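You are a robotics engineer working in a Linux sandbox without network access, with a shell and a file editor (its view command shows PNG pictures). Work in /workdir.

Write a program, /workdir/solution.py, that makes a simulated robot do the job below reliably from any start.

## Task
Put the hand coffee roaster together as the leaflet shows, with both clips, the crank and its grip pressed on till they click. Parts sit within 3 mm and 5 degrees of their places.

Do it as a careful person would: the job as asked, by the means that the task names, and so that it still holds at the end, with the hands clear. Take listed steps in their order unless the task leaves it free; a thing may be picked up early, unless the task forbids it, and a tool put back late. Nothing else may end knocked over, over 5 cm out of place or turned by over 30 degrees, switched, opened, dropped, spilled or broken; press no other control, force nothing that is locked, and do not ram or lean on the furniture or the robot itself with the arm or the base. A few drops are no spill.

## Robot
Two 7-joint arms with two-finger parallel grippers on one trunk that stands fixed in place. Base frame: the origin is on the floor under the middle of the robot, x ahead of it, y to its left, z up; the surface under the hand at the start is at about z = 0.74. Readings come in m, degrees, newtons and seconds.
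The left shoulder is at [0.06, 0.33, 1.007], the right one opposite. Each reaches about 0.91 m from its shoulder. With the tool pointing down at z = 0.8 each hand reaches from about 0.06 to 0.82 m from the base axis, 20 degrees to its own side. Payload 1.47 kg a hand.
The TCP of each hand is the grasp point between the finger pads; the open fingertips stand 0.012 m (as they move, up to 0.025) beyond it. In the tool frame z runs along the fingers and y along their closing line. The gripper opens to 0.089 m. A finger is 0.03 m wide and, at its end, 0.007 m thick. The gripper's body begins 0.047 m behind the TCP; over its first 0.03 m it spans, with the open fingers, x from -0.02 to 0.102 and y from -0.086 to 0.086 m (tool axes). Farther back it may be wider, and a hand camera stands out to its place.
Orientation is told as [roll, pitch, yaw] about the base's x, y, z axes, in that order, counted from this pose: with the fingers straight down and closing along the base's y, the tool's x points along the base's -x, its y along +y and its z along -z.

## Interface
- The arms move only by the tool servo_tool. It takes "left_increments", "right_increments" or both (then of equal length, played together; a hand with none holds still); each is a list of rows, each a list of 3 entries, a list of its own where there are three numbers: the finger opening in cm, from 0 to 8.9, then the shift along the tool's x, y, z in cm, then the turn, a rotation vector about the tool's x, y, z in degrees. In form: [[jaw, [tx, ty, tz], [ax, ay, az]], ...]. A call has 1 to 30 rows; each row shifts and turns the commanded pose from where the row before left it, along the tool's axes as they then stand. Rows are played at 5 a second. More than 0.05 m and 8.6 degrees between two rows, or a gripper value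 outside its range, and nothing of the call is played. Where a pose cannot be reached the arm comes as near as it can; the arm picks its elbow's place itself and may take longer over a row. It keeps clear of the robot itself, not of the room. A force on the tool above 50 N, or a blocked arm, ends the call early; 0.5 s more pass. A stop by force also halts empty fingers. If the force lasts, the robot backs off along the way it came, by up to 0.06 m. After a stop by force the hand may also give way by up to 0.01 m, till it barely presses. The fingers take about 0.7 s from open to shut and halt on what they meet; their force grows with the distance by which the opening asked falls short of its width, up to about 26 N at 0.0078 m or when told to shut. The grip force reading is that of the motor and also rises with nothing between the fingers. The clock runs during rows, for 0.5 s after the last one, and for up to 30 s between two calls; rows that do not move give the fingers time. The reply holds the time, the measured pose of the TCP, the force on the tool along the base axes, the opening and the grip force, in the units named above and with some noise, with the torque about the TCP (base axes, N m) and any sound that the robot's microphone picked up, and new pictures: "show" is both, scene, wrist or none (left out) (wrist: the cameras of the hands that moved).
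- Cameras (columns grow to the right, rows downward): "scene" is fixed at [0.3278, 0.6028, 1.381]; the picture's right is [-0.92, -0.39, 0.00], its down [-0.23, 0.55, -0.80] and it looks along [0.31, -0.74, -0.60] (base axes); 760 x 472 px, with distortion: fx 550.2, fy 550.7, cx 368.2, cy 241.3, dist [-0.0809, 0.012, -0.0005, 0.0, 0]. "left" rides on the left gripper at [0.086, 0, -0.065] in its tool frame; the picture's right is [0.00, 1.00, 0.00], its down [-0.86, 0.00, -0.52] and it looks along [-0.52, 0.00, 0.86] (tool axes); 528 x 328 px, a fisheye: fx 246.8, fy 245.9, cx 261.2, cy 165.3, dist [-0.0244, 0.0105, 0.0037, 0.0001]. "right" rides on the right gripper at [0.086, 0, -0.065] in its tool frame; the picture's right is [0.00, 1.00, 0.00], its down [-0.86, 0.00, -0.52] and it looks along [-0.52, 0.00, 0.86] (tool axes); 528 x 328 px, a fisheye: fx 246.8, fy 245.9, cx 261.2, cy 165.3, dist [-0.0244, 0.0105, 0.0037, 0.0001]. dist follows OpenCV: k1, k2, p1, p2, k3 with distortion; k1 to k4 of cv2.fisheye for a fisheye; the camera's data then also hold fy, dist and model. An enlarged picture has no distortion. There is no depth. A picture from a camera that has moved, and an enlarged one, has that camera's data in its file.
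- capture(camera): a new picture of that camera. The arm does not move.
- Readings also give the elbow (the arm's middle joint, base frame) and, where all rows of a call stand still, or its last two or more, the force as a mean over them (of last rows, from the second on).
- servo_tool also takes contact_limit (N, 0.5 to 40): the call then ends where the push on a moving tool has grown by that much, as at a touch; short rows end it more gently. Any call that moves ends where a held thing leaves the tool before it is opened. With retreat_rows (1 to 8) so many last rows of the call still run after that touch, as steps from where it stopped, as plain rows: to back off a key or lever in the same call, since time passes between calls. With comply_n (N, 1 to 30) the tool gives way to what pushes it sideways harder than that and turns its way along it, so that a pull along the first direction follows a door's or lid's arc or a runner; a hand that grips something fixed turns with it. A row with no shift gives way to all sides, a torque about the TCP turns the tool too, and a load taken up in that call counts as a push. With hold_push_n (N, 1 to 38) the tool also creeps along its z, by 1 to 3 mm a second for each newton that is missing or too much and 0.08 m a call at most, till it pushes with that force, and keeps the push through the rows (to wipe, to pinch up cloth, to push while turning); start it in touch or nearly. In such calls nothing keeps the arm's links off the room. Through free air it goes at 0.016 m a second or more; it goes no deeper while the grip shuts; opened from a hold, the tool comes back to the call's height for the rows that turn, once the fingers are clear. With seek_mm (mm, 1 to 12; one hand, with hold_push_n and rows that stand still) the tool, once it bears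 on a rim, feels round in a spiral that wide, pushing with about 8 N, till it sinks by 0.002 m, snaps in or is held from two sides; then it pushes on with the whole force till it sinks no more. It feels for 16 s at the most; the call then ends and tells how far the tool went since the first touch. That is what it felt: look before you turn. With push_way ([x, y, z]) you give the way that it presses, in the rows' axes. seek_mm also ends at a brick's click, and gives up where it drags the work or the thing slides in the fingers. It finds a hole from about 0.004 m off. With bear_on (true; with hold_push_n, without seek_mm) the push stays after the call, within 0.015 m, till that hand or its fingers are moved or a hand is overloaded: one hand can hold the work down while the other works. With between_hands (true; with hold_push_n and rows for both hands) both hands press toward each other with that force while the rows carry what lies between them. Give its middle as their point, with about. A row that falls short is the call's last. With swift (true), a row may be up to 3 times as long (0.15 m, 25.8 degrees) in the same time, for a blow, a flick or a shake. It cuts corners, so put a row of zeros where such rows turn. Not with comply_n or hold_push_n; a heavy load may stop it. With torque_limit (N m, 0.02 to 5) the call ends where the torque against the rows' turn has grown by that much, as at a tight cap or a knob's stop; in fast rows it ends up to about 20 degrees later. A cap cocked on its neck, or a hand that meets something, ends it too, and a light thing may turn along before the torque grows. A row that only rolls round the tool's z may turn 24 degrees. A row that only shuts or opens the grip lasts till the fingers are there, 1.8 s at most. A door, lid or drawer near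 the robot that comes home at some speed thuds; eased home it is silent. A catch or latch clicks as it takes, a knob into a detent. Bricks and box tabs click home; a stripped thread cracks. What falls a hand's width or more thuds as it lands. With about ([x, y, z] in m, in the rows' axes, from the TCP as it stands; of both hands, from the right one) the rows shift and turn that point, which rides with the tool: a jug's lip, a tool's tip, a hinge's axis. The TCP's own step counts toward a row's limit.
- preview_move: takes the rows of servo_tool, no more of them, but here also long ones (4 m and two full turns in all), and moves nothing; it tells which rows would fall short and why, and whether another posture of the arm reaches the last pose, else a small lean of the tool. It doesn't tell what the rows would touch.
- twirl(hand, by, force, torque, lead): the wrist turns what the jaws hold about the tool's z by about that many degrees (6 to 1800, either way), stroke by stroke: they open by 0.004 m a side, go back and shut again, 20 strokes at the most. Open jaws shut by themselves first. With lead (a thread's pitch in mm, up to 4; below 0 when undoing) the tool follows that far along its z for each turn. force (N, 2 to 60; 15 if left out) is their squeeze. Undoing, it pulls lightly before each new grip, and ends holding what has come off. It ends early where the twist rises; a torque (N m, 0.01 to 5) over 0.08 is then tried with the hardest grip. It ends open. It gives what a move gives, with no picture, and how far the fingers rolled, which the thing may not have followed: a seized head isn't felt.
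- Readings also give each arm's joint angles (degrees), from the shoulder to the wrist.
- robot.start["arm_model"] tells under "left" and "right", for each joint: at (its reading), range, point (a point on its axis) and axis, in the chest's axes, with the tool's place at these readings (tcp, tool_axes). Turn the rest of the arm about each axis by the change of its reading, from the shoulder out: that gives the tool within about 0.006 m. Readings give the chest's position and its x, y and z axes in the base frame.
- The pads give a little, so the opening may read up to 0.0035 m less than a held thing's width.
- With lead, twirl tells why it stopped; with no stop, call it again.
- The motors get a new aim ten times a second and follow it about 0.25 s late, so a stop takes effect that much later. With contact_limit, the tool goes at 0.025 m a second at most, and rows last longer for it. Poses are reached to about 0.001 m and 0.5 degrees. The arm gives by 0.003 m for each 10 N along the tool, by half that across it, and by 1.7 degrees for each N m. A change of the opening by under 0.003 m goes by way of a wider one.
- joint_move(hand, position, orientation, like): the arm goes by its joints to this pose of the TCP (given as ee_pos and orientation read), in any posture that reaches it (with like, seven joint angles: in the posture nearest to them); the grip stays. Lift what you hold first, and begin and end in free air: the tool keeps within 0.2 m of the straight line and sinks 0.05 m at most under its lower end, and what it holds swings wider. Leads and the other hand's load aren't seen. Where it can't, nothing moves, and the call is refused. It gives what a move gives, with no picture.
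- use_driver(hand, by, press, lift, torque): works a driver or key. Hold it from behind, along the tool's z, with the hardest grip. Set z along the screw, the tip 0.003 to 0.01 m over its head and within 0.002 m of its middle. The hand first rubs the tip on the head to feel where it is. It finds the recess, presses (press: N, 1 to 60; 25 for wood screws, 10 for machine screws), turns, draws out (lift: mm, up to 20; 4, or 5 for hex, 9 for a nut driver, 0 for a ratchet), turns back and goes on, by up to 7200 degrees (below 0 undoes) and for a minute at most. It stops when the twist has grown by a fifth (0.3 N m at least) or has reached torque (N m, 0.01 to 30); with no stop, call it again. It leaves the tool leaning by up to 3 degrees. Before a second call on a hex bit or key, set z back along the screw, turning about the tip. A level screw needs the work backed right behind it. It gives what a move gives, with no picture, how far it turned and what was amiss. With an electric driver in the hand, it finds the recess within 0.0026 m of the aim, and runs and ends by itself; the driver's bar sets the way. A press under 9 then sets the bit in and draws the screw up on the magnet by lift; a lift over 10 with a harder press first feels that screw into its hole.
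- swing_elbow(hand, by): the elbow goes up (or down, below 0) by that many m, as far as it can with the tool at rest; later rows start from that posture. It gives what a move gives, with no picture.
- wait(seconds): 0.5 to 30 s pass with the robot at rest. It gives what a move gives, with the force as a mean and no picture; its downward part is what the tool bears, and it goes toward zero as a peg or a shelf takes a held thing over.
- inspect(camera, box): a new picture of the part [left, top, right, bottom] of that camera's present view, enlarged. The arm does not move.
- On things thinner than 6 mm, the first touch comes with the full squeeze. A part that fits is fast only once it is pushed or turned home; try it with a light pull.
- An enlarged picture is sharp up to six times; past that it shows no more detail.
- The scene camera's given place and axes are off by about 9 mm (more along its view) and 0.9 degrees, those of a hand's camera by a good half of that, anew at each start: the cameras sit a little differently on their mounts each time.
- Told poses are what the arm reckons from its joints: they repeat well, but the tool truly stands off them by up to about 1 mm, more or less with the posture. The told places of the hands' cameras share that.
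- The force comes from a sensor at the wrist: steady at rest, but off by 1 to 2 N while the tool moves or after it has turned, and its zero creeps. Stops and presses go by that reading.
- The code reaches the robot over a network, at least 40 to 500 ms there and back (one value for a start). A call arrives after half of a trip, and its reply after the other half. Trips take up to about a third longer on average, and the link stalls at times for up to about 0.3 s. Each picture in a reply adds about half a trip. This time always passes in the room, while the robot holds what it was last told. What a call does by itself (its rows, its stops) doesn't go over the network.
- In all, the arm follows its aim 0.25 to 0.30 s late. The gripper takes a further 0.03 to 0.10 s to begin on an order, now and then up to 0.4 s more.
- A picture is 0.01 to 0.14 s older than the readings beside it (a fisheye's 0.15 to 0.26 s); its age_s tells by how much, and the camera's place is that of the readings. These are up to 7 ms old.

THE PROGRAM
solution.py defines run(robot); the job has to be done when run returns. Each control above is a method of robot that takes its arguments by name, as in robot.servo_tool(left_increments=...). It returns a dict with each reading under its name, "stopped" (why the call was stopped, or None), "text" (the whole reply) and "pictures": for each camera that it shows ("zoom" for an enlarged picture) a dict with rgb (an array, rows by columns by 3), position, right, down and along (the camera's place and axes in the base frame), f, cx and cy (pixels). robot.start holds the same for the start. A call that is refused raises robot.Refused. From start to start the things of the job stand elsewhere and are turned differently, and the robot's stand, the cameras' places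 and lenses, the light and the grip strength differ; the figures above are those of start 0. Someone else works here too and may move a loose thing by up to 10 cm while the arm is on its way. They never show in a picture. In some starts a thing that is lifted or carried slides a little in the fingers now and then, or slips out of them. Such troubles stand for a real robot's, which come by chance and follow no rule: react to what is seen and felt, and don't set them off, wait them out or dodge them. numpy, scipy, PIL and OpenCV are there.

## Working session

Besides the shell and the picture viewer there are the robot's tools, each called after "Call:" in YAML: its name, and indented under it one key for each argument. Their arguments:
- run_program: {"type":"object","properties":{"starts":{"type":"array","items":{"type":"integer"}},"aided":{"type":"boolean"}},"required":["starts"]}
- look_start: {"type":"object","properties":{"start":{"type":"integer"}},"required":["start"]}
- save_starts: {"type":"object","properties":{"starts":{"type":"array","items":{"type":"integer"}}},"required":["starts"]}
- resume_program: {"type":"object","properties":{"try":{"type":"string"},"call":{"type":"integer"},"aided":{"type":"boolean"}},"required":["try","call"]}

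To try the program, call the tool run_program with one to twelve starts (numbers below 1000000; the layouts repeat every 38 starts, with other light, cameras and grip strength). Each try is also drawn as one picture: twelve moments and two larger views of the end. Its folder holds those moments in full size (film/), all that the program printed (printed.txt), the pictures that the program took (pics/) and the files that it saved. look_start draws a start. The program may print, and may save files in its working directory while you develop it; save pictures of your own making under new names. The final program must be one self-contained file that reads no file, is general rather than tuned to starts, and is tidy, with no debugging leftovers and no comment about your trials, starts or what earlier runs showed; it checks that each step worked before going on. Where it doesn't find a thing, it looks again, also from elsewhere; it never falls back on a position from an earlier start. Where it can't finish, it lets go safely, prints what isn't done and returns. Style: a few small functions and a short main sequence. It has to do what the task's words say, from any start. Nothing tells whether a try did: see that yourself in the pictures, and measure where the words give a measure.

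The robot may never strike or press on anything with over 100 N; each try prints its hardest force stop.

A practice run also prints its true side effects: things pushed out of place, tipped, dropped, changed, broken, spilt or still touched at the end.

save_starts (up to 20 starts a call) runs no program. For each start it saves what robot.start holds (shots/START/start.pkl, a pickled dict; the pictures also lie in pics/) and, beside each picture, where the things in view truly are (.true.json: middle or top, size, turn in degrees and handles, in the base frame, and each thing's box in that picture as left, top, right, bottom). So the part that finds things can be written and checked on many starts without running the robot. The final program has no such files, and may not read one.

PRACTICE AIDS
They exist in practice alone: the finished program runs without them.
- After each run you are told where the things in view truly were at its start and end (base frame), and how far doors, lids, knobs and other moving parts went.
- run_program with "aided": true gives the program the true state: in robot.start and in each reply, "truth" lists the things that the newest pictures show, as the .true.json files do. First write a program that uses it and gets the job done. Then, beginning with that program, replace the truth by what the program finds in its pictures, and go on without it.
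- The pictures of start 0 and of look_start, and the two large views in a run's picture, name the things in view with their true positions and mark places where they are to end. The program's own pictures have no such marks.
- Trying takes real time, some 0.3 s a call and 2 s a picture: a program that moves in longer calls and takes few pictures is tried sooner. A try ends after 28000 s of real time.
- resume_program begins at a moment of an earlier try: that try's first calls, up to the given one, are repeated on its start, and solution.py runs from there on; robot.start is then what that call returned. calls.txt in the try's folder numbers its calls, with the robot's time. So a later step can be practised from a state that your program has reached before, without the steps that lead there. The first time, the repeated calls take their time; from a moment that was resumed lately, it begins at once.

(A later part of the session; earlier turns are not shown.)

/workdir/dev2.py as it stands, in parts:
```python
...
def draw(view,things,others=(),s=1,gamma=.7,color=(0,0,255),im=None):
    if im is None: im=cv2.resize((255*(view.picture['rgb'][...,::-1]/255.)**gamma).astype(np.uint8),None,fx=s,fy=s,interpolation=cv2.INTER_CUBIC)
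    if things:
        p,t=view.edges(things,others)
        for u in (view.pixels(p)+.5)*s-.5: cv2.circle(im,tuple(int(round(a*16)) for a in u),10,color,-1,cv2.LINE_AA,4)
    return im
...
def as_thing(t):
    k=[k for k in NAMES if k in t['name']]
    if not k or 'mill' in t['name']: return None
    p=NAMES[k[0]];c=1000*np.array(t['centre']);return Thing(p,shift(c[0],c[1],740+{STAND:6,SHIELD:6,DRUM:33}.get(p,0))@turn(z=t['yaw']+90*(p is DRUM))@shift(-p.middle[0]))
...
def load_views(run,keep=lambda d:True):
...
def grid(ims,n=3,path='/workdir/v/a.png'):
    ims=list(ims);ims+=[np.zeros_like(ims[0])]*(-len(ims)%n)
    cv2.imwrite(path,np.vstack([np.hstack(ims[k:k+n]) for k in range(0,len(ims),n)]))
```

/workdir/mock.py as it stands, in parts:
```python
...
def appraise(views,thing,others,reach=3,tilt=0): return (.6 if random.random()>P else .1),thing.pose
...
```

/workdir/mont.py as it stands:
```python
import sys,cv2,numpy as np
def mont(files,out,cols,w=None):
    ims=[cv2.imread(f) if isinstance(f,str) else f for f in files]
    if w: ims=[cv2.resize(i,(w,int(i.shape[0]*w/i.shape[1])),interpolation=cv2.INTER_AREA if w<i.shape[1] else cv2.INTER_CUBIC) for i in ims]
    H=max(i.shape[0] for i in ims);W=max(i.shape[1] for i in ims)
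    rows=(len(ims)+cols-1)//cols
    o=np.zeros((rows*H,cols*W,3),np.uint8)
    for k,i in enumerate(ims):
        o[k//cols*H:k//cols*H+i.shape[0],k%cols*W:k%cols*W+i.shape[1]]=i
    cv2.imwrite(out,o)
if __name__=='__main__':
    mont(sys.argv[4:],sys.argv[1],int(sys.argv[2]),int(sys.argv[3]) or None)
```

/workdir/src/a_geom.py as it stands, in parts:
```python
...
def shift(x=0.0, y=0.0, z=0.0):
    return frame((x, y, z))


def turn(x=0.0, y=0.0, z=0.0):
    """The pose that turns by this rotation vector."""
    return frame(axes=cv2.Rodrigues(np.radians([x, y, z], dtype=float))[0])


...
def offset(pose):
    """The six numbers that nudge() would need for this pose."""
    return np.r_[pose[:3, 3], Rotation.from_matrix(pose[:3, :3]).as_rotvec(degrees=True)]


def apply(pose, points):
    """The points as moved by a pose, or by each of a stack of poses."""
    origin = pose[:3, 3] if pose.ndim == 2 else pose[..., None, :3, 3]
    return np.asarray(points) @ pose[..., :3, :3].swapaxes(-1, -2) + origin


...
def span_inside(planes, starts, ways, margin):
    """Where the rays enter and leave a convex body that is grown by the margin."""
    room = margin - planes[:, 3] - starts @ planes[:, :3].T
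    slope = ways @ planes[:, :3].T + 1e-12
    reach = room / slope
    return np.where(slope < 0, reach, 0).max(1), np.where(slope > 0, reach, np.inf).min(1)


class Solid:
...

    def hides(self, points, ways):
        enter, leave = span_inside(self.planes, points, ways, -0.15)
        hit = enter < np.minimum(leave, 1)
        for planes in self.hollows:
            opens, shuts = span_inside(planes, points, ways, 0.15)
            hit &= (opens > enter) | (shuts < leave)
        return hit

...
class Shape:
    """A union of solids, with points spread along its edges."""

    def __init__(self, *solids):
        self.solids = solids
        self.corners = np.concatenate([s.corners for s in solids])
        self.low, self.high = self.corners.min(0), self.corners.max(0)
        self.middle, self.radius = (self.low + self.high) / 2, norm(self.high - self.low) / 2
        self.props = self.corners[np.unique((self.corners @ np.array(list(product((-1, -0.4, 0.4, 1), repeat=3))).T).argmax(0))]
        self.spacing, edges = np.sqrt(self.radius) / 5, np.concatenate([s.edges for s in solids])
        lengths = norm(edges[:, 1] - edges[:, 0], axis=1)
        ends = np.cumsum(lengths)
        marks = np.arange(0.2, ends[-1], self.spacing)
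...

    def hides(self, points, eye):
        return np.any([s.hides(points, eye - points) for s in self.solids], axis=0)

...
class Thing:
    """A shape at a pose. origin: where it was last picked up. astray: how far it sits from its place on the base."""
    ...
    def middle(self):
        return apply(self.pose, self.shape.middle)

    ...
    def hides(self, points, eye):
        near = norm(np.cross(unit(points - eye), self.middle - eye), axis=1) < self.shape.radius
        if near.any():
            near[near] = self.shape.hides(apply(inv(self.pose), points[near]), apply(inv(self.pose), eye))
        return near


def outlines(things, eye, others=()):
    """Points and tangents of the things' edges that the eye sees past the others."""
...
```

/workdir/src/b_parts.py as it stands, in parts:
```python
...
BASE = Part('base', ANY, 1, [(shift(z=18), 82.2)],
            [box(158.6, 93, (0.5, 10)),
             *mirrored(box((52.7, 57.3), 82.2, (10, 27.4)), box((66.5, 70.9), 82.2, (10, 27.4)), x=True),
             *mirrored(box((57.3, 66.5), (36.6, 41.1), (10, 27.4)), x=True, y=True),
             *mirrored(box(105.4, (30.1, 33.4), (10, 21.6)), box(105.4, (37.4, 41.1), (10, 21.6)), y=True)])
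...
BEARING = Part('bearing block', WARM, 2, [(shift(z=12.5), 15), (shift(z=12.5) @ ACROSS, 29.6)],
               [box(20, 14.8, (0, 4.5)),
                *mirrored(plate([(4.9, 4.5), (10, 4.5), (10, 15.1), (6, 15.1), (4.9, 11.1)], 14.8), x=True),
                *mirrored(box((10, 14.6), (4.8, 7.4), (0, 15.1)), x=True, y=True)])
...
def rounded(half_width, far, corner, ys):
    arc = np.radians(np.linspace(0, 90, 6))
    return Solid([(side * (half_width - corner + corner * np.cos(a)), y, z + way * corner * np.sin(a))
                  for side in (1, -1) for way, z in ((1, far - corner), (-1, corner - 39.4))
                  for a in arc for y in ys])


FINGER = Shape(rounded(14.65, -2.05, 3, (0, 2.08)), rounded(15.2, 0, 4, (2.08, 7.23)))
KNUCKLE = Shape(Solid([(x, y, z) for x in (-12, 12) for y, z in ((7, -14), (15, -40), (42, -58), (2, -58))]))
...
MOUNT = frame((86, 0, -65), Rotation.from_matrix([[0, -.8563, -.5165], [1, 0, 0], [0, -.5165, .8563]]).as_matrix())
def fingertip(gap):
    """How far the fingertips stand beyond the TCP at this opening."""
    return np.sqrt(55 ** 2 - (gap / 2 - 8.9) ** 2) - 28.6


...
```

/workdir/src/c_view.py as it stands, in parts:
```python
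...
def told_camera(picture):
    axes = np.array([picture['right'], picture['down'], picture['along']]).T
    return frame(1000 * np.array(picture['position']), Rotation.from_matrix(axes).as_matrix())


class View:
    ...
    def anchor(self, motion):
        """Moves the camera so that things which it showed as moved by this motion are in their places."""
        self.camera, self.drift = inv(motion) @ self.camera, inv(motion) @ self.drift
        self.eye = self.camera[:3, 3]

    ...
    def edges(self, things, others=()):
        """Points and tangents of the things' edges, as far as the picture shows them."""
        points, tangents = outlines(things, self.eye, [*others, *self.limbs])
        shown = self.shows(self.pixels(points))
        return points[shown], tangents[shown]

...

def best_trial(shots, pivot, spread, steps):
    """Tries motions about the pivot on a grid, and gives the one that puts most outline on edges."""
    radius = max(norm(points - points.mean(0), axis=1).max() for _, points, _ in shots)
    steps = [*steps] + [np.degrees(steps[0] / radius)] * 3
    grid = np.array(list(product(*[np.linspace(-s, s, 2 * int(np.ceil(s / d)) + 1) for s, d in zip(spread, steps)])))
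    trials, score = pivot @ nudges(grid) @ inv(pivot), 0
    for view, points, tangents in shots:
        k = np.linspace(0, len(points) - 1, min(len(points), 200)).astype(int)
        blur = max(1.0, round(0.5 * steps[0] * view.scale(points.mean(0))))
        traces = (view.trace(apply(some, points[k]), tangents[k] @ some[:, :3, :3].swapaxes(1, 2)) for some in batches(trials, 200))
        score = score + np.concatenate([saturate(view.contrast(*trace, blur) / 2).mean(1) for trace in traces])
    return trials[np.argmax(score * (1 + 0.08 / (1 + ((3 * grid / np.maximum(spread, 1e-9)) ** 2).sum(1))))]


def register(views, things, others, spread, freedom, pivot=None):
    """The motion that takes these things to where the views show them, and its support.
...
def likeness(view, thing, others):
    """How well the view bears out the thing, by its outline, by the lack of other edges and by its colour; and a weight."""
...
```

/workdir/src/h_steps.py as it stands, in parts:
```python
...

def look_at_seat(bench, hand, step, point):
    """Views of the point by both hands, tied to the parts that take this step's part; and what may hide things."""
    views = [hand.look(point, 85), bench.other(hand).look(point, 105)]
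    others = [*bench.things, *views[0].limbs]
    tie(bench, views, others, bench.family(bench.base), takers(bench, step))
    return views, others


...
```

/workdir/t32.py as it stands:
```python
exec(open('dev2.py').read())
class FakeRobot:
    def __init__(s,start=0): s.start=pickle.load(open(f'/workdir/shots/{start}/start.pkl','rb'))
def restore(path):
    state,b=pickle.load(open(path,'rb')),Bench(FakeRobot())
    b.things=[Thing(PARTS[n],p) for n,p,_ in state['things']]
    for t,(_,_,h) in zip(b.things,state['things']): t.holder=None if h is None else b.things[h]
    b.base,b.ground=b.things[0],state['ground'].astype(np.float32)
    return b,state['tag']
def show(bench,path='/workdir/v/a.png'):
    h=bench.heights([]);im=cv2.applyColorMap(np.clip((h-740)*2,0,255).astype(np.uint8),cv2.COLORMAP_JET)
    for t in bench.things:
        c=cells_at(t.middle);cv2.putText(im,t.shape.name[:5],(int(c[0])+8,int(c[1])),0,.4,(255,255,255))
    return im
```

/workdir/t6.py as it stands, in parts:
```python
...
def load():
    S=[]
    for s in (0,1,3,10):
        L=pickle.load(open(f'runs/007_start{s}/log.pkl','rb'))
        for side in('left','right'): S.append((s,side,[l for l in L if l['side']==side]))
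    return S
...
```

```bash
cd /workdir && cat dev2.py; sed -n 1,200p mock.py | cut -c1-200
```

```text
import pickle,glob,time,json,os
for f in sorted(glob.glob('/workdir/src/[a-h]_*.py')): exec(compile(open(f).read(),f,'exec'))
from mont import mont
np.set_printoptions(precision=2,suppress=True,linewidth=170)
def draw(view,things,others=(),s=1,gamma=.7,color=(0,0,255),im=None):
    if im is None: im=cv2.resize((255*(view.picture['rgb'][...,::-1]/255.)**gamma).astype(np.uint8),None,fx=s,fy=s,interpolation=cv2.INTER_CUBIC)
    if things:
        p,t=view.edges(things,others)
        for u in (view.pixels(p)+.5)*s-.5: cv2.circle(im,tuple(int(round(a*16)) for a in u),10,color,-1,cv2.LINE_AA,4)
    return im
NAMES={'base':BASE,'pan':PAN,'cup':CUP,'wick':WICK,'flame':RING,'lid':LID,'stand':STAND,'shield':SHIELD,'bearing':BEARING,'steel drum':DRUM,'keeper clip':CLIP,'roaster crank':CRANK}
def as_thing(t):
    k=[k for k in NAMES if k in t['name']]
    if not k or 'mill' in t['name']: return None
    p=NAMES[k[0]];c=1000*np.array(t['centre']);return Thing(p,shift(c[0],c[1],740+{STAND:6,SHIELD:6,DRUM:33}.get(p,0))@turn(z=t['yaw']+90*(p is DRUM))@shift(-p.middle[0]))
def truth(s):
    out={}
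    for f in glob.glob(f'/workdir/shots/{s}/pics/*.true.json'):
        for t in json.load(open(f))['things']:
            if as_thing(t): out[(t['name'],tuple(t['centre']))]=as_thing(t)
    return list(out.values())
def tiles(j,s):
    g,C=pickle.load(open('/workdir/fing2.pkl','rb'));L=pickle.load(open(f'/workdir/runs/007_start{s}/log.pkl','rb'))
    return [View(l['pic'],1000*l['gap'],nudge(C[2*j+(l['side']=='right')])) for l in L if l['name']=='tile']
PARTS={p.name:p for p in (*KIT,STAND,SHIELD,DRUM)}
def load_views(run,keep=lambda d:True):
    out=[];f=open(f'/workdir/runs/{run}/views.pkl','rb')
    while True:
        try: d=pickle.load(f)
        except EOFError: return out
        if not keep(d): continue
        pic=dict(d['pic']);pic['rgb']=cv2.imdecode(pic['rgb'],1)
        v=View(pic,d['gap'],d['correction']);v.run=run;v.n,v.who,v.side,v.gap,v.grasp=d['n'],d['who'],d['side'],d['gap'],d['grasp']
        v.things=[Thing(PARTS[n],p) for n,p,_ in d['things']]
        for t,(_,_,h) in zip(v.things,d['things']): t.holder=None if h is None else v.things[h]
        v.held=None if d['held'] is None else v.things[d['held']]
        v.truth=d.get("truth");v.tag=d.get("tag");out.append(v)
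def load_state(run,k=0):
    return pickle.load(open(sorted(glob.glob(f'/workdir/runs/{run}/state*.pkl'))[k],'rb'))
def grid(ims,n=3,path='/workdir/v/a.png'):
    ims=list(ims);ims+=[np.zeros_like(ims[0])]*(-len(ims)%n)
    cv2.imwrite(path,np.vstack([np.hstack(ims[k:k+n]) for k in range(0,len(ims),n)]))
# kinematic mock with stubbed vision: finds Python errors and planning dead ends
exec(open('t32.py').read())
import sys,random,traceback
class Mock:
    class Refused(Exception): pass
    def __init__(s,start=0):
        s.start=pickle.load(open(f'/workdir/shots/{start}/start.pkl','rb'));s.r=dict(s.start);s.bench=None;s.n=0
        s.p={h:Hand(s,h).pose for h in('left','right')}
        s.noise=np.random.randint(100,110,(132,132,3)).astype(np.uint8)
    def reply(s,text=''):
        s.n+=1
        for h,p in s.p.items():
            s.r[h+'_ee_pos']=(p[:3,3]/1000).tolist();s.r[h+'_orientation']=Rotation.from_matrix((p@DOWN)[:3,:3]).as_euler('xyz',degrees=True).tolist()
        s.r['text']=text;s.r['stopped']=None;return dict(s.r)
    def servo_tool(s,**k):
        for i,h in enumerate(('left','right')):
            for jaw,t,a in k.get(h+'_increments',[]):
                assert norm(t)<5.01 and norm(a)<8.6,(t,a)
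                s.p[h]=s.p[h]@nudge(np.r_[10*np.array(t),a]);s.r[h+'_finger_gap']=(jaw/100 or s.bench.hands[i].width/1000)
        who=[f.name for f in traceback.extract_stack()]
        return s.reply('snap' if 'press' in who and 'take_hold' not in who and random.random()<(.3 if 'tap' in who else .07) else '')
    def joint_move(s,hand,position,orientation,like):
        s.p[hand]=frame(1000*np.array(position),Rotation.from_euler('xyz',orientation,degrees=True).as_matrix())@DOWN;s.r[hand+'_joint angles']=like;return s.reply()
    def inspect(s,camera,box):
        c=s.p[camera]@MOUNT
        return dict(pictures=dict(zoom=dict(rgb=s.noise,f=80,cx=66,cy=66,position=c[:3,3]/1000,right=c[:3,0],down=c[:3,1],along=c[:3,2])))
P=0
def register(views,things,others,spread,freedom,pivot=None): return shift(*np.random.normal(size=2)*2*(sys._getframe(1).f_code.co_name=='recentre')),(.8 if random.random()>P else .1)
def appraise(views,thing,others,reach=3,tilt=0): return (.6 if random.random()>P else .1),thing.pose
def hunt(views,shape,others,heights,allowed,centre,spread):
    A=attitudes(shape);return np.array([shift(*centre[:2])@turn(z=random.random()*360)@centred(shape,random.choice([A[0],*A]))])
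def recognise(views,shape,others,poses,guesses): return .6,poses[0]
_ti=Exception.__init__
def _t(self,x): _ti(self,x);print('   T:',x)
Trouble.__init__=_t
_th=take_hold
def take_hold(b,h,p,w): print('[hold',h.side,w,offset(inv(b.base.pose)@p@DOWN).round(),']');_th(b,h,p,w)
def setup(run,k=0):
    b,tag=restore(sorted(glob.glob(f'runs/{run}/state*.pkl'))[k]);m=Mock();m.bench=b;b.hands=[Hand(m,h) for h in('left','right')]
    b.table=(XS>300)&(YS>-400)&(b.ground<TABLE+60)
    for h in b.hands: h.unfold(h.spun(shift(310,420*h.sign,1000)@DOWN,-120*h.sign))
    return b,m
if __name__=='__main__':
    P=float(sys.argv[1])
    for run in sys.argv[2:]:
        b,m=setup(run);t=time.time()
        for step in LEAFLET:
            if any(x.shape is step.part for x in b.things):
                do_step(b,step);print(step.part.name,m.n,'%.0f'%(time.time()-t),end='; ',flush=True)
        print()
```

```bash
cd /workdir && export OMP_NUM_THREADS=1 OPENBLAS_NUM_THREADS=1 && cat > t76.py <<'E'
exec(open('dev2.py').read())
V=load_views('017_start55',lambda d:457<d['n']<=485 and d['who']=='tour')
print([v.n for v in V])
ims=[]
for lo,hi,places in ((458,463,[(266.6,-49.8),(439.1,-213.9)]),(480,485,[(452,-277.7),(507.8,104.1)])):
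    views=[v for v in V if lo<=v.n<=hi];T=views[0].things
    me=min([t for t in T if t.shape is BEARING],key=lambda t:t.middle[0]);others=[t for t in T if t is not me]
    for pl in places:
        best=max((appraise(views,Thing(BEARING,shift(*pl,740)@turn(z=y)),others) for y in range(0,180,10)),key=first)
        th=Thing(BEARING,best[1]);print(pl,round(best[0],2),[(len(v.edges([th],others)[0]),len(outlines([th],v.eye)[0]),np.round(likeness(v,th,others),2)) for v in views])
        v=max(views,key=lambda v:len(v.edges([th],others)[0]));ims.append(cv2.resize(draw(v,[th],others),(420,420)))
grid(ims,4)
E
python3 t76.py
```

```text
[459, 461, 463, 475, 477, 479, 481, 483, 485]
(266.6, -49.8) 0.65 [(0, 526, array([0., 0.])), (0, 510, array([0., 0.])), (92, 496, array([ 0.73, 92.  ]))]
(439.1, -213.9) 0.39 [(580, 580, array([  0.35, 580.  ])), (690, 690, array([  0.36, 690.  ])), (525, 525, array([  0.47, 525.  ]))]
(452, -277.7) 0.75 [(173, 538, array([  0.87, 173.  ])), (66, 496, array([ 0., 66.])), (0, 507, array([0., 0.]))]
(507.8, 104.1) 0.6 [(94, 494, array([ 0.67, 94.  ])), (0, 523, array([0., 0.])), (0, 505, array([0., 0.]))]
```

View /workdir/v/a.png

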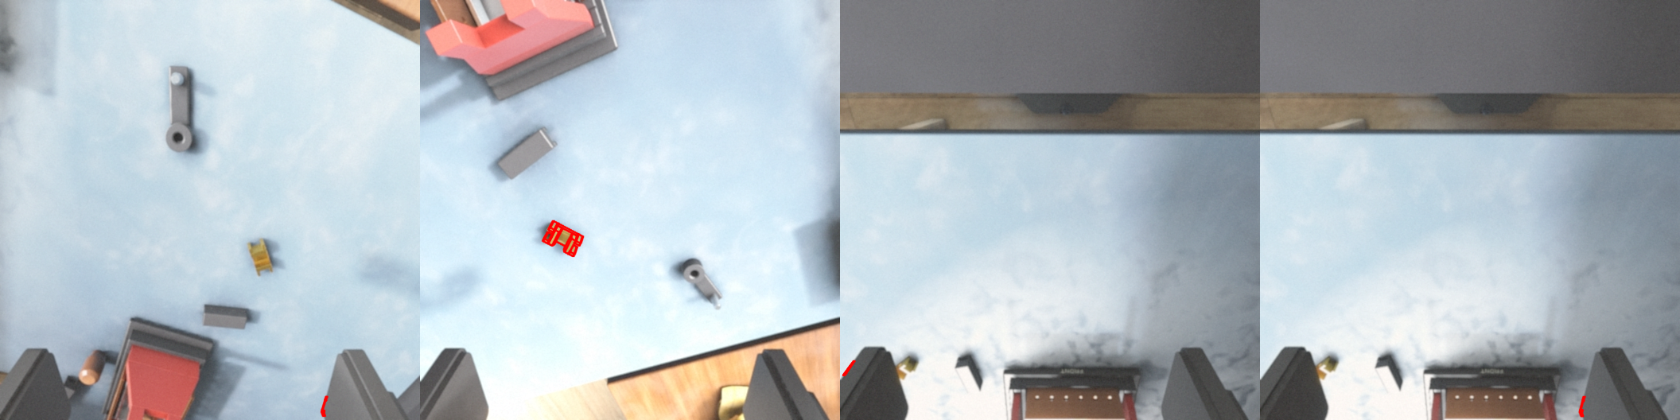

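```bash
cd /workdir && export OMP_NUM_THREADS=1 OPENBLAS_NUM_THREADS=1 && python3 - <<'E'
import re
def sub(f,a,b,n=1):
    s=open(f).read();assert s.count(a)>=1,(f,a);open(f,'w').write(s.replace(a,b) if n==0 else s.replace(a,b,n))
sub('src/a_geom.py','''    def hides(self, points, ways):
        enter, leave = span_inside(self.planes, points, ways, -0.15)''','''    def hides(self, points, ways, margin):
        enter, leave = span_inside(self.planes, points, ways, margin)''')
sub('src/a_geom.py','''    """A union of solids, with points spread along its edges."""

    def __init__(self, *solids):
        self.solids = solids''','''    """A union of solids, with points spread along its edges. halo: how far beyond its outline it hides other things."""

    def __init__(self, *solids, halo=-0.15):
        self.solids, self.halo = solids, halo''')
sub('src/a_geom.py','''    def hides(self, points, eye):
        return np.any([s.hides(points, eye - points) for s in self.solids], axis=0)''','''    def hides(self, points, eye, margin=-0.15):
        return np.any([s.hides(points, eye - points, margin) for s in self.solids], axis=0)''')
sub('src/a_geom.py','''            near[near] = self.shape.hides(apply(inv(self.pose), points[near]), apply(inv(self.pose), eye))''','''            near[near] = self.shape.hides(*[apply(inv(self.pose), p) for p in (points[near], eye)], self.shape.halo)''')
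sub('src/b_parts.py','rounded(15.2, 0, 4, (2.08, 7.23)))','rounded(15.2, 0, 4, (2.08, 7.23)), halo=1)')
E
python3 t76.py
cat > t77.py <<'E'
# seen_grasp variants on recorded pairs
exec(open('dev2.py').read())
import sys
_bt=best_trial
src=open('src/c_view.py').read();src=src[src.index('def best_trial'):src.index('def register')].replace('/ 2).mean(1)','/ 2).sum(1)').replace('def best_trial','def _bs');exec(src)
out=[]
for run in sys.argv[2:]:
    V=load_views(run,lambda d:d['who'] in('look_at_seat',) and d['held'] is not None)
    for a,b in zip(V[::2],V[1::2]):
        if b.n!=a.n+1: continue
        T=a.things;base=[t for t in T if t.shape is BASE][0];th=a.held
        fam=[base,*[t for t in T if t.holder is base]];others=[*T,*a.limbs];views=[a,b]
        FINGER.halo=-0.15;best_trial=_bt
        m,s=register(views,fam,others,(4,4,0,0,0,1.5),(1,1,0,0,0,.3))
        for t in fam: t.pose=m@t.pose
        for v in views: v.anchor(register([v],fam,others,(1.5,1.5,0,0,0,0),(.7,.7,.3,0,0,0))[0])
        pose=told_camera(a.picture)@inv(MOUNT);tool=a.drift@pose
        c=[1000*np.array(t['centre']) for t in a.truth or [] if as_thing(t) and as_thing(t).shape is th.shape]
        t0=Thing(th.shape,tool@a.grasp);c=min(c,key=lambda c:norm(c-t0.middle)) if c else None
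        res=[]
        for halo,bt,spread in ((-.15,_bt,(7,0,7,0,10,0)),(-.15,_bs,(7,0,7,0,10,0)),(1,_bs,(7,0,7,0,10,0)),(1,_bs,(2,0,2,0,2,0))):
            FINGER.halo=halo;best_trial=bt
            m,s=register(views,[t0],set(others)-{th},spread,(1,1,1,.4,1,.4),pivot=pose@shift(z=fingertip(a.gap)-6))
            res.append((s,apply(m,t0.middle),offset(inv(tool)@m@tool)))
        out.append((run,a.n,th.shape.name,c,res,[len(v.edges([t0],set(others)-{th})[0]) for v in views]))
    pickle.dump(out,open(sys.argv[1],'wb'))
E
(timeout 330 python3 t77.py /tmp/g1.pkl 017_start1 017_start3 017_start4 017_start7 017_start8 017_start14 > /tmp/g1.log 2>&1 & timeout 330 python3 t77.py /tmp/g2.pkl 017_start18 017_start19 017_start38 017_start47 017_start51 017_start55 > /tmp/g2.log 2>&1; wait); cat /tmp/g1.log /tmp/g2.log; python3 -c "
import pickle
print([len(pickle.load(open(f'/tmp/g{k}.pkl','rb'))) for k in (1,2)])"
```

```text
[459, 461, 463, 475, 477, 479, 481, 483, 485]
(266.6, -49.8) 0.0 [(0, 517, array([0., 0.])), (0, 533, array([0., 0.])), (5, 492, array([0., 0.]))]
(439.1, -213.9) 0.39 [(580, 580, array([  0.35, 580.  ])), (690, 690, array([  0.36, 690.  ])), (525, 525, array([  0.47, 525.  ]))]
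(452, -277.7) 0.0 [(17, 495, array([0., 0.])), (0, 490, array([0., 0.])), (0, 519, array([0., 0.]))]
(507.8, 104.1) 0.0 [(0, 496, array([0., 0.])), (0, 527, array([0., 0.])), (0, 506, array([0., 0.]))]
[0, 0]
```

```bash
cd /workdir && export OMP_NUM_THREADS=1 OPENBLAS_NUM_THREADS=1 && sed -i "s/ and d\['held'\] is not None)/)/; s/if b.n!=a.n+1: continue/if b.n!=a.n+1 or a.held is None: continue/" t77.py && (timeout 330 python3 t77.py /tmp/g1.pkl 017_start1 017_start3 017_start4 017_start7 017_start8 017_start14 > /tmp/g1.log 2>&1 & timeout 330 python3 t77.py /tmp/g2.pkl 017_start18 017_start19 017_start38 017_start47 017_start51 017_start55 > /tmp/g2.log 2>&1; wait); cat /tmp/g1.log /tmp/g2.log; cat > t78.py <<'E'
import pickle,numpy as np
np.set_printoptions(precision=1,suppress=True,linewidth=200)
D=[d for k in (1,2) for d in pickle.load(open(f'/tmp/g{k}.pkl','rb'))]
print(len(D),{d[0] for d in D})
S=np.array([[r[0] for r in d[4]] for d in D]);print('mean support',S.mean(0).round(3).tolist())
for d in D:
    P=np.array([r[1] for r in d[4]])
    if np.linalg.norm(P-P[0],axis=1).max()>0.7:
        print(d[0][4:],d[1],d[2][:7],d[5],' | '.join('%.2f %s e%.1f'%(r[0],r[2][[0,2,4]],np.linalg.norm(r[1]-d[3]) if d[3] is not None else -1) for r in d[4]))
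E
python3 t78.py
```

```text
508 {'017_start4', '017_start51', '017_start38', '017_start19', '017_start1', '017_start47', '017_start55', '017_start7', '017_start8', '017_start3', '017_start18', '017_start14'}
mean support [0.628, 0.629, 0.632, 0.63]
start1 305 stand [328, 286] 0.68 [-0.4  1.1  0.6] e1.2 | 0.68 [-0.4  1.1  0.6] e1.2 | 0.67 [-0.5  1.2  0.6] e1.2 | 0.66 [ 0.4  0.5 -0.2] e1.2
start1 380 bearing [265, 0] 0.70 [ 0.2 -0.9  0.4] e0.9 | 0.70 [ 0.2 -0.9  0.4] e0.9 | 0.66 [ 0.3 -0.2 -0.3] e1.1 | 0.66 [ 0.3 -0.2 -0.3] e1.1
start1 398 bearing [265, 0] 0.66 [ 0.7 -0.9 -0.2] e0.9 | 0.66 [ 0.7 -0.9 -0.2] e0.9 | 0.60 [ 0.  -0.1 -0.1] e0.5 | 0.60 [ 0.  -0.1 -0.1] e0.5
start1 408 bearing [255, 0] 0.53 [-4.9  4.9 -2.1] e8.3 | 0.67 [-0.3 -0.1  0.3] e1.1 | 0.63 [-0.2 -0.3  0.4] e0.8 | 0.63 [-0.2 -0.3  0.4] e0.8
start1 691 bearing [276, 142] 0.67 [ 4.  -2.  -7.6] e1.3 | 0.67 [ 4.  -2.  -7.6] e1.3 | 0.66 [ 3.9 -1.9 -7.5] e1.2 | 0.57 [ 1.3 -1.7 -2.3] e0.7
start1 696 bearing [278, 155] 0.64 [ 4.6 -2.7 -7.5] e2.1 | 0.64 [ 4.6 -2.7 -7.5] e2.1 | 0.64 [ 4.6 -2.7 -7.5] e2.1 | 0.56 [ 1.9 -1.8 -2.3] e1.5
start1 701 bearing [276, 154] 0.59 [  6.7  -7.3 -10.4] e1.3 | 0.59 [  6.7  -7.3 -10.4] e1.3 | 0.55 [  6.7  -7.3 -10.3] e1.3 | 0.41 [-1.  -1.8 -2. ] e7.0
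start1 706 bearing [276, 153] 0.61 [  6.8  -7.3 -10.3] e1.4 | 0.61 [  6.8  -7.3 -10.3] e1.4 | 0.58 [  6.7  -7.3 -10.3] e1.4 | 0.39 [-1.2 -2.   0.1] e6.8
start1 711 bearing [276, 155] 0.57 [ 6.1 -7.1 -9.9] e0.7 | 0.57 [ 6.1 -7.1 -9.9] e0.7 | 0.53 [ 6.  -7.1 -9.8] e0.7 | 0.39 [ 0.4 -2.3 -1. ] e6.2
start1 716 bearing [276, 154] 0.57 [  6.9  -7.2 -10.7] e1.1 | 0.57 [  6.9  -7.2 -10.7] e1.1 | 0.53 [ 6.  -7.  -9.8] e1.3 | 0.40 [ 0.3 -2.2 -1. ] e6.4
start1 757 bearing [266, 0] 0.71 [-0.5 -0.1  2. ] e1.0 | 0.71 [-0.5 -0.1  2. ] e1.0 | 0.69 [-2.6  1.8  2.1] e3.1 | 0.66 [ 0.5 -0.  -0.2] e1.0
start1 760 bearing [267, 0] 0.68 [ 0.2  0.3 -0.1] e0.9 | 0.68 [ 0.1  0.5 -0. ] e1.1 | 0.63 [-2.6  1.9  2.3] e3.0 | 0.62 [ 0.3  0.1 -0.1] e0.8
start1 765 bearing [266, 0] 0.69 [ 0.1  0.4 -0.1] e1.7 | 0.69 [ 0.1  0.4 -0.1] e1.7 | 0.65 [-2.6  1.9  2.2] e2.9 | 0.64 [ 0.5 -0.1  0. ] e1.9
start1 770 bearing [268, 0] 0.68 [ 0.4 -0.1 -0.2] e1.0 | 0.68 [-0.5 -0.3  1.6] e0.9 | 0.63 [-2.5  1.7  2. ] e2.9 | 0.65 [-0.5  0.1  0.2] e1.1
start1 780 bearing [268, 0] 0.66 [-0.1 -0.6 -0.1] e1.2 | 0.66 [-0.1 -0.6 -0.1] e1.2 | 0.65 [-0.7  0.2 -0.2] e1.7 | 0.60 [ 0.4 -0.2 -0.5] e1.3
start1 785 bearing [269, 0] 0.68 [ 0.6 -1.  -2. ] e1.7 | 0.67 [ 0.  -1.  -0.6] e1.7 | 0.62 [-1.6  0.8 -0.6] e3.5 | 0.65 [-0.8  0.6 -2.2] e3.3
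start1 790 bearing [267, 0] 0.64 [-0.7 -1.8  1.9] e1.6 | 0.67 [ 0.4 -1.6 -0.6] e1.5 | 0.66 [-1.8  1.7 -2.7] e4.1 | 0.67 [-0.1 -0.3 -2.3] e1.8
start1 795 bearing [269, 0] 0.63 [ 0.  -2.1 -0. ] e1.0 | 0.63 [ 0.  -2.1 -0. ] e1.0 | 0.67 [ 0.1  0.3 -5. ] e2.9 | 0.62 [-0.2 -0.4 -2.9] e2.1
start1 817 bearing [266, 89] 0.68 [ 2.5 -1.8 -6.9] e0.9 | 0.68 [ 2.5 -1.8 -6.9] e0.9 | 0.65 [ 4.  -1.7 -9.2] e0.9 | 0.58 [ 1.3 -1.5 -2.6] e0.5
start1 822 bearing [266, 54] 0.66 [ 1.9 -1.8 -5.2] e1.3 | 0.66 [ 1.9 -1.8 -5.2] e1.3 | 0.65 [ 1.9 -1.6 -5.8] e1.2 | 0.55 [ 1.9 -2.4 -2.7] e1.9
start1 827 bearing [266, 94] 0.60 [-0.7 -3.1  2.6] e1.8 | 0.60 [-0.7 -3.1  2.6] e1.8 | 0.56 [-0.7 -3.1  2.7] e1.8 | 0.56 [ 1.3 -1.5 -2.6] e1.3
start1 832 bearing [266, 97] 0.60 [-0.7 -3.2  2.6] e1.3 | 0.60 [-0.7 -3.2  2.6] e1.3 | 0.65 [ 4.1 -1.7 -9.4] e0.7 | 0.54 [ 1.3 -1.6 -2.6] e0.9
start1 837 bearing [265, 87] 0.58 [-0.8 -3.1  2.5] e1.9 | 0.58 [-0.8 -3.1  2.5] e1.9 | 0.58 [-0.9 -3.   2.6] e1.8 | 0.54 [ 1.6 -1.9 -2.4] e1.4
start1 842 bearing [266, 97] 0.68 [ 2.6 -1.9 -7.4] e1.1 | 0.68 [ 2.6 -1.9 -7.4] e1.1 | 0.66 [ 4.1 -1.8 -9.7] e0.9 | 0.54 [ 1.4 -1.8 -2.4] e1.1
start1 847 bearing [266, 87] 0.61 [ 0.2 -3.2  0.2] e1.7 | 0.61 [ 0.2 -3.2  0.2] e1.7 | 0.58 [-0.8 -3.1  2.5] e1.6 | 0.54 [ 1.5 -1.8 -2.9] e1.1
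start1 852 bearing [266, 53] 0.61 [ 0.3 -3.2  0. ] e1.7 | 0.61 [ 0.3 -3.2  0. ] e1.7 | 0.68 [ 3.1 -0.6 -9.6] e1.3 | 0.56 [ 1.9 -2.3 -2.5] e1.4
start1 901 bearing [317, 15] 0.69 [ 0.3 -0.2 -0.4] e1.3 | 0.69 [ 0.3 -0.2 -0.4] e1.3 | 0.67 [-2.3  1.8  2. ] e2.9 | 0.67 [ 0.2  0.  -0.5] e1.3
start1 906 bearing [315, 17] 0.68 [ 0.2 -0.1 -0.5] e0.9 | 0.68 [ 0.2 -0.1 -0.5] e0.9 | 0.68 [-0.9  0.4  0.3] e1.5 | 0.68 [ 0.3 -0.  -0.5] e1.0
start1 911 bearing [317, 16] 0.67 [-0.1 -0.5  0.3] e0.9 | 0.67 [-0.1 -0.5  0.3] e0.9 | 0.66 [-2.4  1.6  2.1] e3.1 | 0.68 [ 0.2 -0.1 -0.5] e1.1
start1 916 bearing [316, 14] 0.67 [-0.2 -0.5  0.3] e1.0 | 0.69 [ 0.4 -0.3 -0.4] e1.0 | 0.67 [-0.9  0.3  0.3] e1.6 | 0.68 [ 0.2 -0.1 -0.4] e1.1
start1 926 bearing [316, 15] 0.69 [ 0.4 -0.3 -0.5] e0.6 | 0.69 [ 0.4 -0.3 -0.5] e0.6 | 0.67 [-0.9  0.3  0.3] e1.5 | 0.67 [ 0.3 -0.1 -0.5] e0.8
start1 931 bearing [316, 14] 0.68 [-0.  -0.5  0.3] e0.7 | 0.68 [-0.  -0.5  0.3] e0.7 | 0.67 [-0.9  0.3  0.4] e1.3 | 0.67 [ 0.3 -0.2 -0.5] e0.8
start3 524 wind sh [189, 220] 0.68 [-0.   0.3 -0.6] e5.5 | 0.68 [-0.   0.3 -0.6] e5.5 | 0.70 [ 0.   1.4 -0.9] e4.5 | 0.69 [-0.3  0.4 -0. ] e5.5
start3 532 wind sh [178, 188] 0.70 [1.1 0.8 0.4] e6.6 | 0.70 [1.1 0.8 0.4] e6.6 | 0.68 [1.2 2.5 0.4] e5.3 | 0.65 [-0.8  2.  -1.5] e4.3
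start3 537 wind sh [185, 200] 0.70 [-2.6  6.4 -0.3] e0.8 | 0.70 [-2.6  6.4 -0.3] e0.8 | 0.71 [ 2.   2.  -0.8] e5.5 | 0.72 [-1.   2.2 -1.9] e4.1
start3 542 wind sh [171, 181] 0.68 [-1.5  6.4  1. ] e2.4 | 0.68 [-1.5  6.4  1. ] e2.4 | 0.67 [ 0.5  6.5 -2.1] e2.1 | 0.69 [ 0.5  1.9 -1.8] e3.9
start4 457 clip [227, 108] 0.46 [-1.6  0.6  1.1] e1.1 | 0.46 [-1.6  0.6  1.1] e1.1 | 0.48 [ 0.6  0.6 -2.3] e0.6 | 0.45 [-1.2  0.3  1.1] e0.8
start4 477 clip [241, 278] 0.55 [ 1.6  0.1 -0.2] e1.7 | 0.55 [ 1.6  0.1 -0.2] e1.7 | 0.61 [ 2.1 -0.1 -0.2] e2.4 | 0.61 [ 2.1 -0.1 -0.5] e2.2
start7 240 flame r [327, 243] 0.47 [ 0.1 -1.   0.5] e0.2 | 0.47 [ 0.1 -1.   0.5] e0.2 | 0.48 [-0.2 -1.7  2.8] e1.0 | 0.49 [-0.1 -1.5  2. ] e0.6
start7 416 bearing [271, 5] 0.64 [ 0.7 -1.8  0.2] e0.8 | 0.64 [ 0.7 -1.8  0.2] e0.8 | 0.71 [-1.1 -0.   0.2] e2.3 | 0.69 [-0.7 -0.4  0.1] e1.8
start7 419 bearing [271, 0] 0.69 [ 0.8 -1.6  0.3] e0.7 | 0.70 [ 1.7 -1.4 -2. ] e0.7 | 0.68 [ 0.4 -0.6 -0.4] e1.2 | 0.68 [ 0.5 -0.8 -0.3] e1.1
start7 469 clip [232, 8] 0.47 [-1.8  2.2 -1.9] e3.3 | 0.57 [ 0.1  0.  -0.4] e0.7 | 0.60 [ 0.3 -0.1 -0.5] e0.7 | 0.60 [ 0.3 -0.1 -0.5] e0.7
start7 472 clip [232, 8] 0.43 [ 4.1  5.9 -6.1] e6.0 | 0.60 [ 0.1 -0.  -0.3] e1.1 | 0.65 [ 0.5  0.1 -1.5] e1.0 | 0.66 [-0.   0.1 -0.4] e1.1
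start8 467 wind sh [187, 271] 0.67 [ 0.2  2.9 -0.4] e1.7 | 0.67 [ 0.2  2.9 -0.4] e1.7 | 0.64 [-1.   1.9  0.8] e1.2 | 0.64 [-1.   1.9  0.8] e1.2
start8 495 bearing [265, 51] 0.62 [0.2 0.8 0.3] e0.6 | 0.62 [0.2 0.8 0.3] e0.6 | 0.64 [0.  0.3 2.1] e0.8 | 0.65 [0.2 0.6 0.5] e0.6
start14 232 snuffer [114, 134] 0.51 [ 0.2  1.2 -6.5] e2.8 | 0.51 [ 0.2  1.2 -6.5] e2.8 | 0.54 [ 0.2  1.2 -6.3] e2.5 | 0.55 [-0.7  0.7 -1. ] e1.1
start14 235 snuffer [112, 127] 0.49 [-1.8 -0.1 -3.4] e2.5 | 0.49 [-1.8 -0.1 -3.4] e2.5 | 0.50 [-1.7 -0.2 -3.3] e2.4 | 0.50 [-0.9  0.5  0. ] e1.3
start14 348 bearing [268, 70] 0.61 [-0.7  0.5 -0.1] e0.9 | 0.62 [ 0.3  0.4 -2.4] e1.0 | 0.65 [ 0.4  0.3 -2.3] e1.1 | 0.64 [ 0.4  0.1 -1.3] e1.5
start14 370 bearing [243, 0] 0.71 [-0.4  1.1 -2. ] e1.1 | 0.71 [-0.4  1.1 -2. ] e1.1 | 0.73 [-0.2  0.9 -2. ] e1.0 | 0.72 [-0.2  0.4 -0.1] e1.0
start14 373 bearing [243, 0] 0.70 [-0.4  1.2 -2.1] e1.3 | 0.70 [-0.4  1.2 -2.1] e1.3 | 0.71 [-0.3  1.  -2.1] e1.1 | 0.70 [ 0.   0.2 -0.2] e0.3
start18 270 snuffer [101, 1] 0.58 [-3.8  0.2 10. ] e1.6 | 0.58 [ 0.5  0.  -0.1] e1.0 | 0.69 [-2.1  3.2 -3.4] e4.6 | 0.73 [-0.2  0.7 -0.1] e0.8
start18 273 snuffer [98, 51] 0.65 [-3.1  2.8  2.5] e2.9 | 0.65 [-3.1  2.8  2.5] e2.9 | 0.73 [-3.3  2.7  3.1] e2.8 | 0.69 [ 0.7 -0.4  0.1] e2.0
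start18 585 clip [251, 238] 0.68 [-2.8  3.5 -1.5] e2.7 | 0.68 [-2.8  3.5 -1.5] e2.7 | 0.68 [-2.9  1.8  5.8] e3.1 | 0.62 [-1.9  2.3 -0.4] e1.7
start18 611 clip [232, 222] 0.52 [-5.4  5.4  2.1] e6.2 | 0.52 [-5.4  5.4  2.1] e6.2 | 0.54 [-5.5  5.4  2.1] e6.3 | 0.57 [-2.7  2.6  2.1] e2.4
start19 214 wick [139, 80] 0.60 [ 0.   0.3 -1.5] e1.4 | 0.63 [-0.6  0.3 -0.1] e1.5 | 0.65 [-2.   2.  -0.4] e2.8 | 0.67 [-0.6  0.4 -0.1] e1.5
start19 452 clip [228, 181] 0.60 [-1.6 -0.   2.2] e1.7 | 0.60 [-1.6 -0.   2.2] e1.7 | 0.61 [-1.3 -0.3  2.1] e1.9 | 0.59 [-0.2 -0.8  1. ] e2.6
start19 472 clip [256, 279] 0.36 [-0.3 -0.4  0.7] e1.4 | 0.36 [-0.3 -0.4  0.7] e1.4 | 0.36 [-0.2 -0.5  0.8] e1.5 | 0.37 [ 0.1 -0.9  0.9] e1.8
start47 441 bearing [260, 51] 0.65 [-0.2  0.1  0.6] e0.8 | 0.65 [-0.2  0.1  0.6] e0.8 | 0.70 [-0.9  0.9  0.4] e1.2 | 0.69 [-0.6  0.5  0.5] e0.8
start47 444 bearing [259, 49] 0.64 [-1.   0.9  0.3] e0.8 | 0.64 [-1.   0.9  0.3] e0.8 | 0.67 [-0.5  0.4  0.4] e0.3 | 0.67 [-0.5  0.4  0.4] e0.3
start47 521 clip [243, 229] 0.50 [-2.6  3.4  7.8] e1.2 | 0.50 [-2.6  3.4  7.8] e1.2 | 0.53 [ 2.7 -2.8  2.5] e5.5 | 0.48 [ 1.9 -1.8  2.5] e4.4
start51 344 snuffer [134, 46] 0.47 [ 0.3  1.2 -0.4] e1.5 | 0.47 [ 0.3  1.2 -0.4] e1.5 | 0.44 [ 0.8 -1.1  0.4] e3.6 | 0.47 [ 0.9 -2.1  2.3] e4.8
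start51 347 snuffer [134, 43] 0.48 [-1.3  0.8  3.5] e1.1 | 0.46 [-0.   0.8  0.3] e1.2 | 0.47 [ 0.9 -2.   3.5] e4.0 | 0.45 [ 1.2 -1.8  2.2] e3.6
start51 588 clip [251, 253] 0.49 [-0.2  0.3 -0.1] e0.8 | 0.49 [-0.2  0.3 -0.1] e0.8 | 0.52 [ 1.1 -0.7 -1.7] e0.7 | 0.52 [-0.   0.1 -0.1] e0.7
start51 591 clip [250, 244] 0.52 [ 1.1 -0.6 -1.5] e1.5 | 0.52 [ 1.1 -0.6 -1.5] e1.5 | 0.55 [ 1.3 -1.4 -1.6] e1.9 | 0.54 [ 0.1  0.2 -0.1] e0.8
start55 555 bearing [266, 6] 0.64 [-0.1 -0.   0.5] e0.5 | 0.64 [-0.1 -0.   0.5] e0.5 | 0.71 [-2.2  2.2  0.5] e3.3 | 0.67 [-0.5  0.3  0.5] e1.0
start55 558 bearing [265, 0] 0.62 [ 0.3 -0.2  0.5] e0.5 | 0.62 [ 0.3 -0.2  0.5] e0.5 | 0.64 [-1.3  1.3  0.6] e1.8 | 0.65 [ 0.5  0.2 -0.1] e0.7
start55 658 clip [229, 0] 0.73 [-1.1  0.7  4.1] e2.5 | 0.73 [-1.1  0.7  4.1] e2.5 | 0.73 [-0.8  0.5  4.1] e2.8 | 0.68 [ 2.8  1.1 -2.5] e3.4
start55 661 clip [228, 0] 0.72 [-1.3  1.   4.2] e3.0 | 0.72 [-1.3  1.   4.2] e3.0 | 0.72 [-1.   0.6  4.2] e3.2 | 0.69 [ 0.8 -0.3  2.8] e4.4
start55 666 clip [230, 0] 0.67 [-1.4  0.9  4.3] e2.2 | 0.67 [-1.4  0.9  4.3] e2.2 | 0.54 [-3.6  1.1  9. ] e2.5 | 0.61 [-0.5  1.1  2.5] e2.3
start55 671 clip [229, 0] 0.69 [-1.4  1.   4.3] e2.3 | 0.69 [-1.4  1.   4.3] e2.3 | 0.56 [-4.8  2.1  9.6] e3.4 | 0.63 [-1.3  1.7  2.4] e2.4
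start55 676 clip [229, 0] 0.67 [-1.3  0.9  4.2] e2.9 | 0.67 [-1.3  0.9  4.2] e2.9 | 0.65 [-1.1  0.8  4.2] e3.1 | 0.62 [-0.9  1.8  2. ] e2.7
start55 681 clip [228, 0] 0.71 [-1.5  1.1  4.2] e2.5 | 0.71 [-1.5  1.1  4.2] e2.5 | 0.57 [-4.8  2.8  7.7] e3.3 | 0.65 [-1.   1.8  2.1] e2.4
start55 686 clip [228, 0] 0.70 [-1.5  1.1  4.2] e2.0 | 0.70 [-1.5  1.1  4.2] e2.0 | 0.56 [-4.8  2.8  7.6] e3.3 | 0.65 [-1.1  1.8  2.1] e2.0
start55 691 clip [229, 0] 0.72 [-1.5  1.   4.3] e1.7 | 0.72 [-1.5  1.   4.3] e1.7 | 0.62 [-3.7  1.8  7.4] e2.4 | 0.67 [-1.   1.7  2.1] e1.8
```

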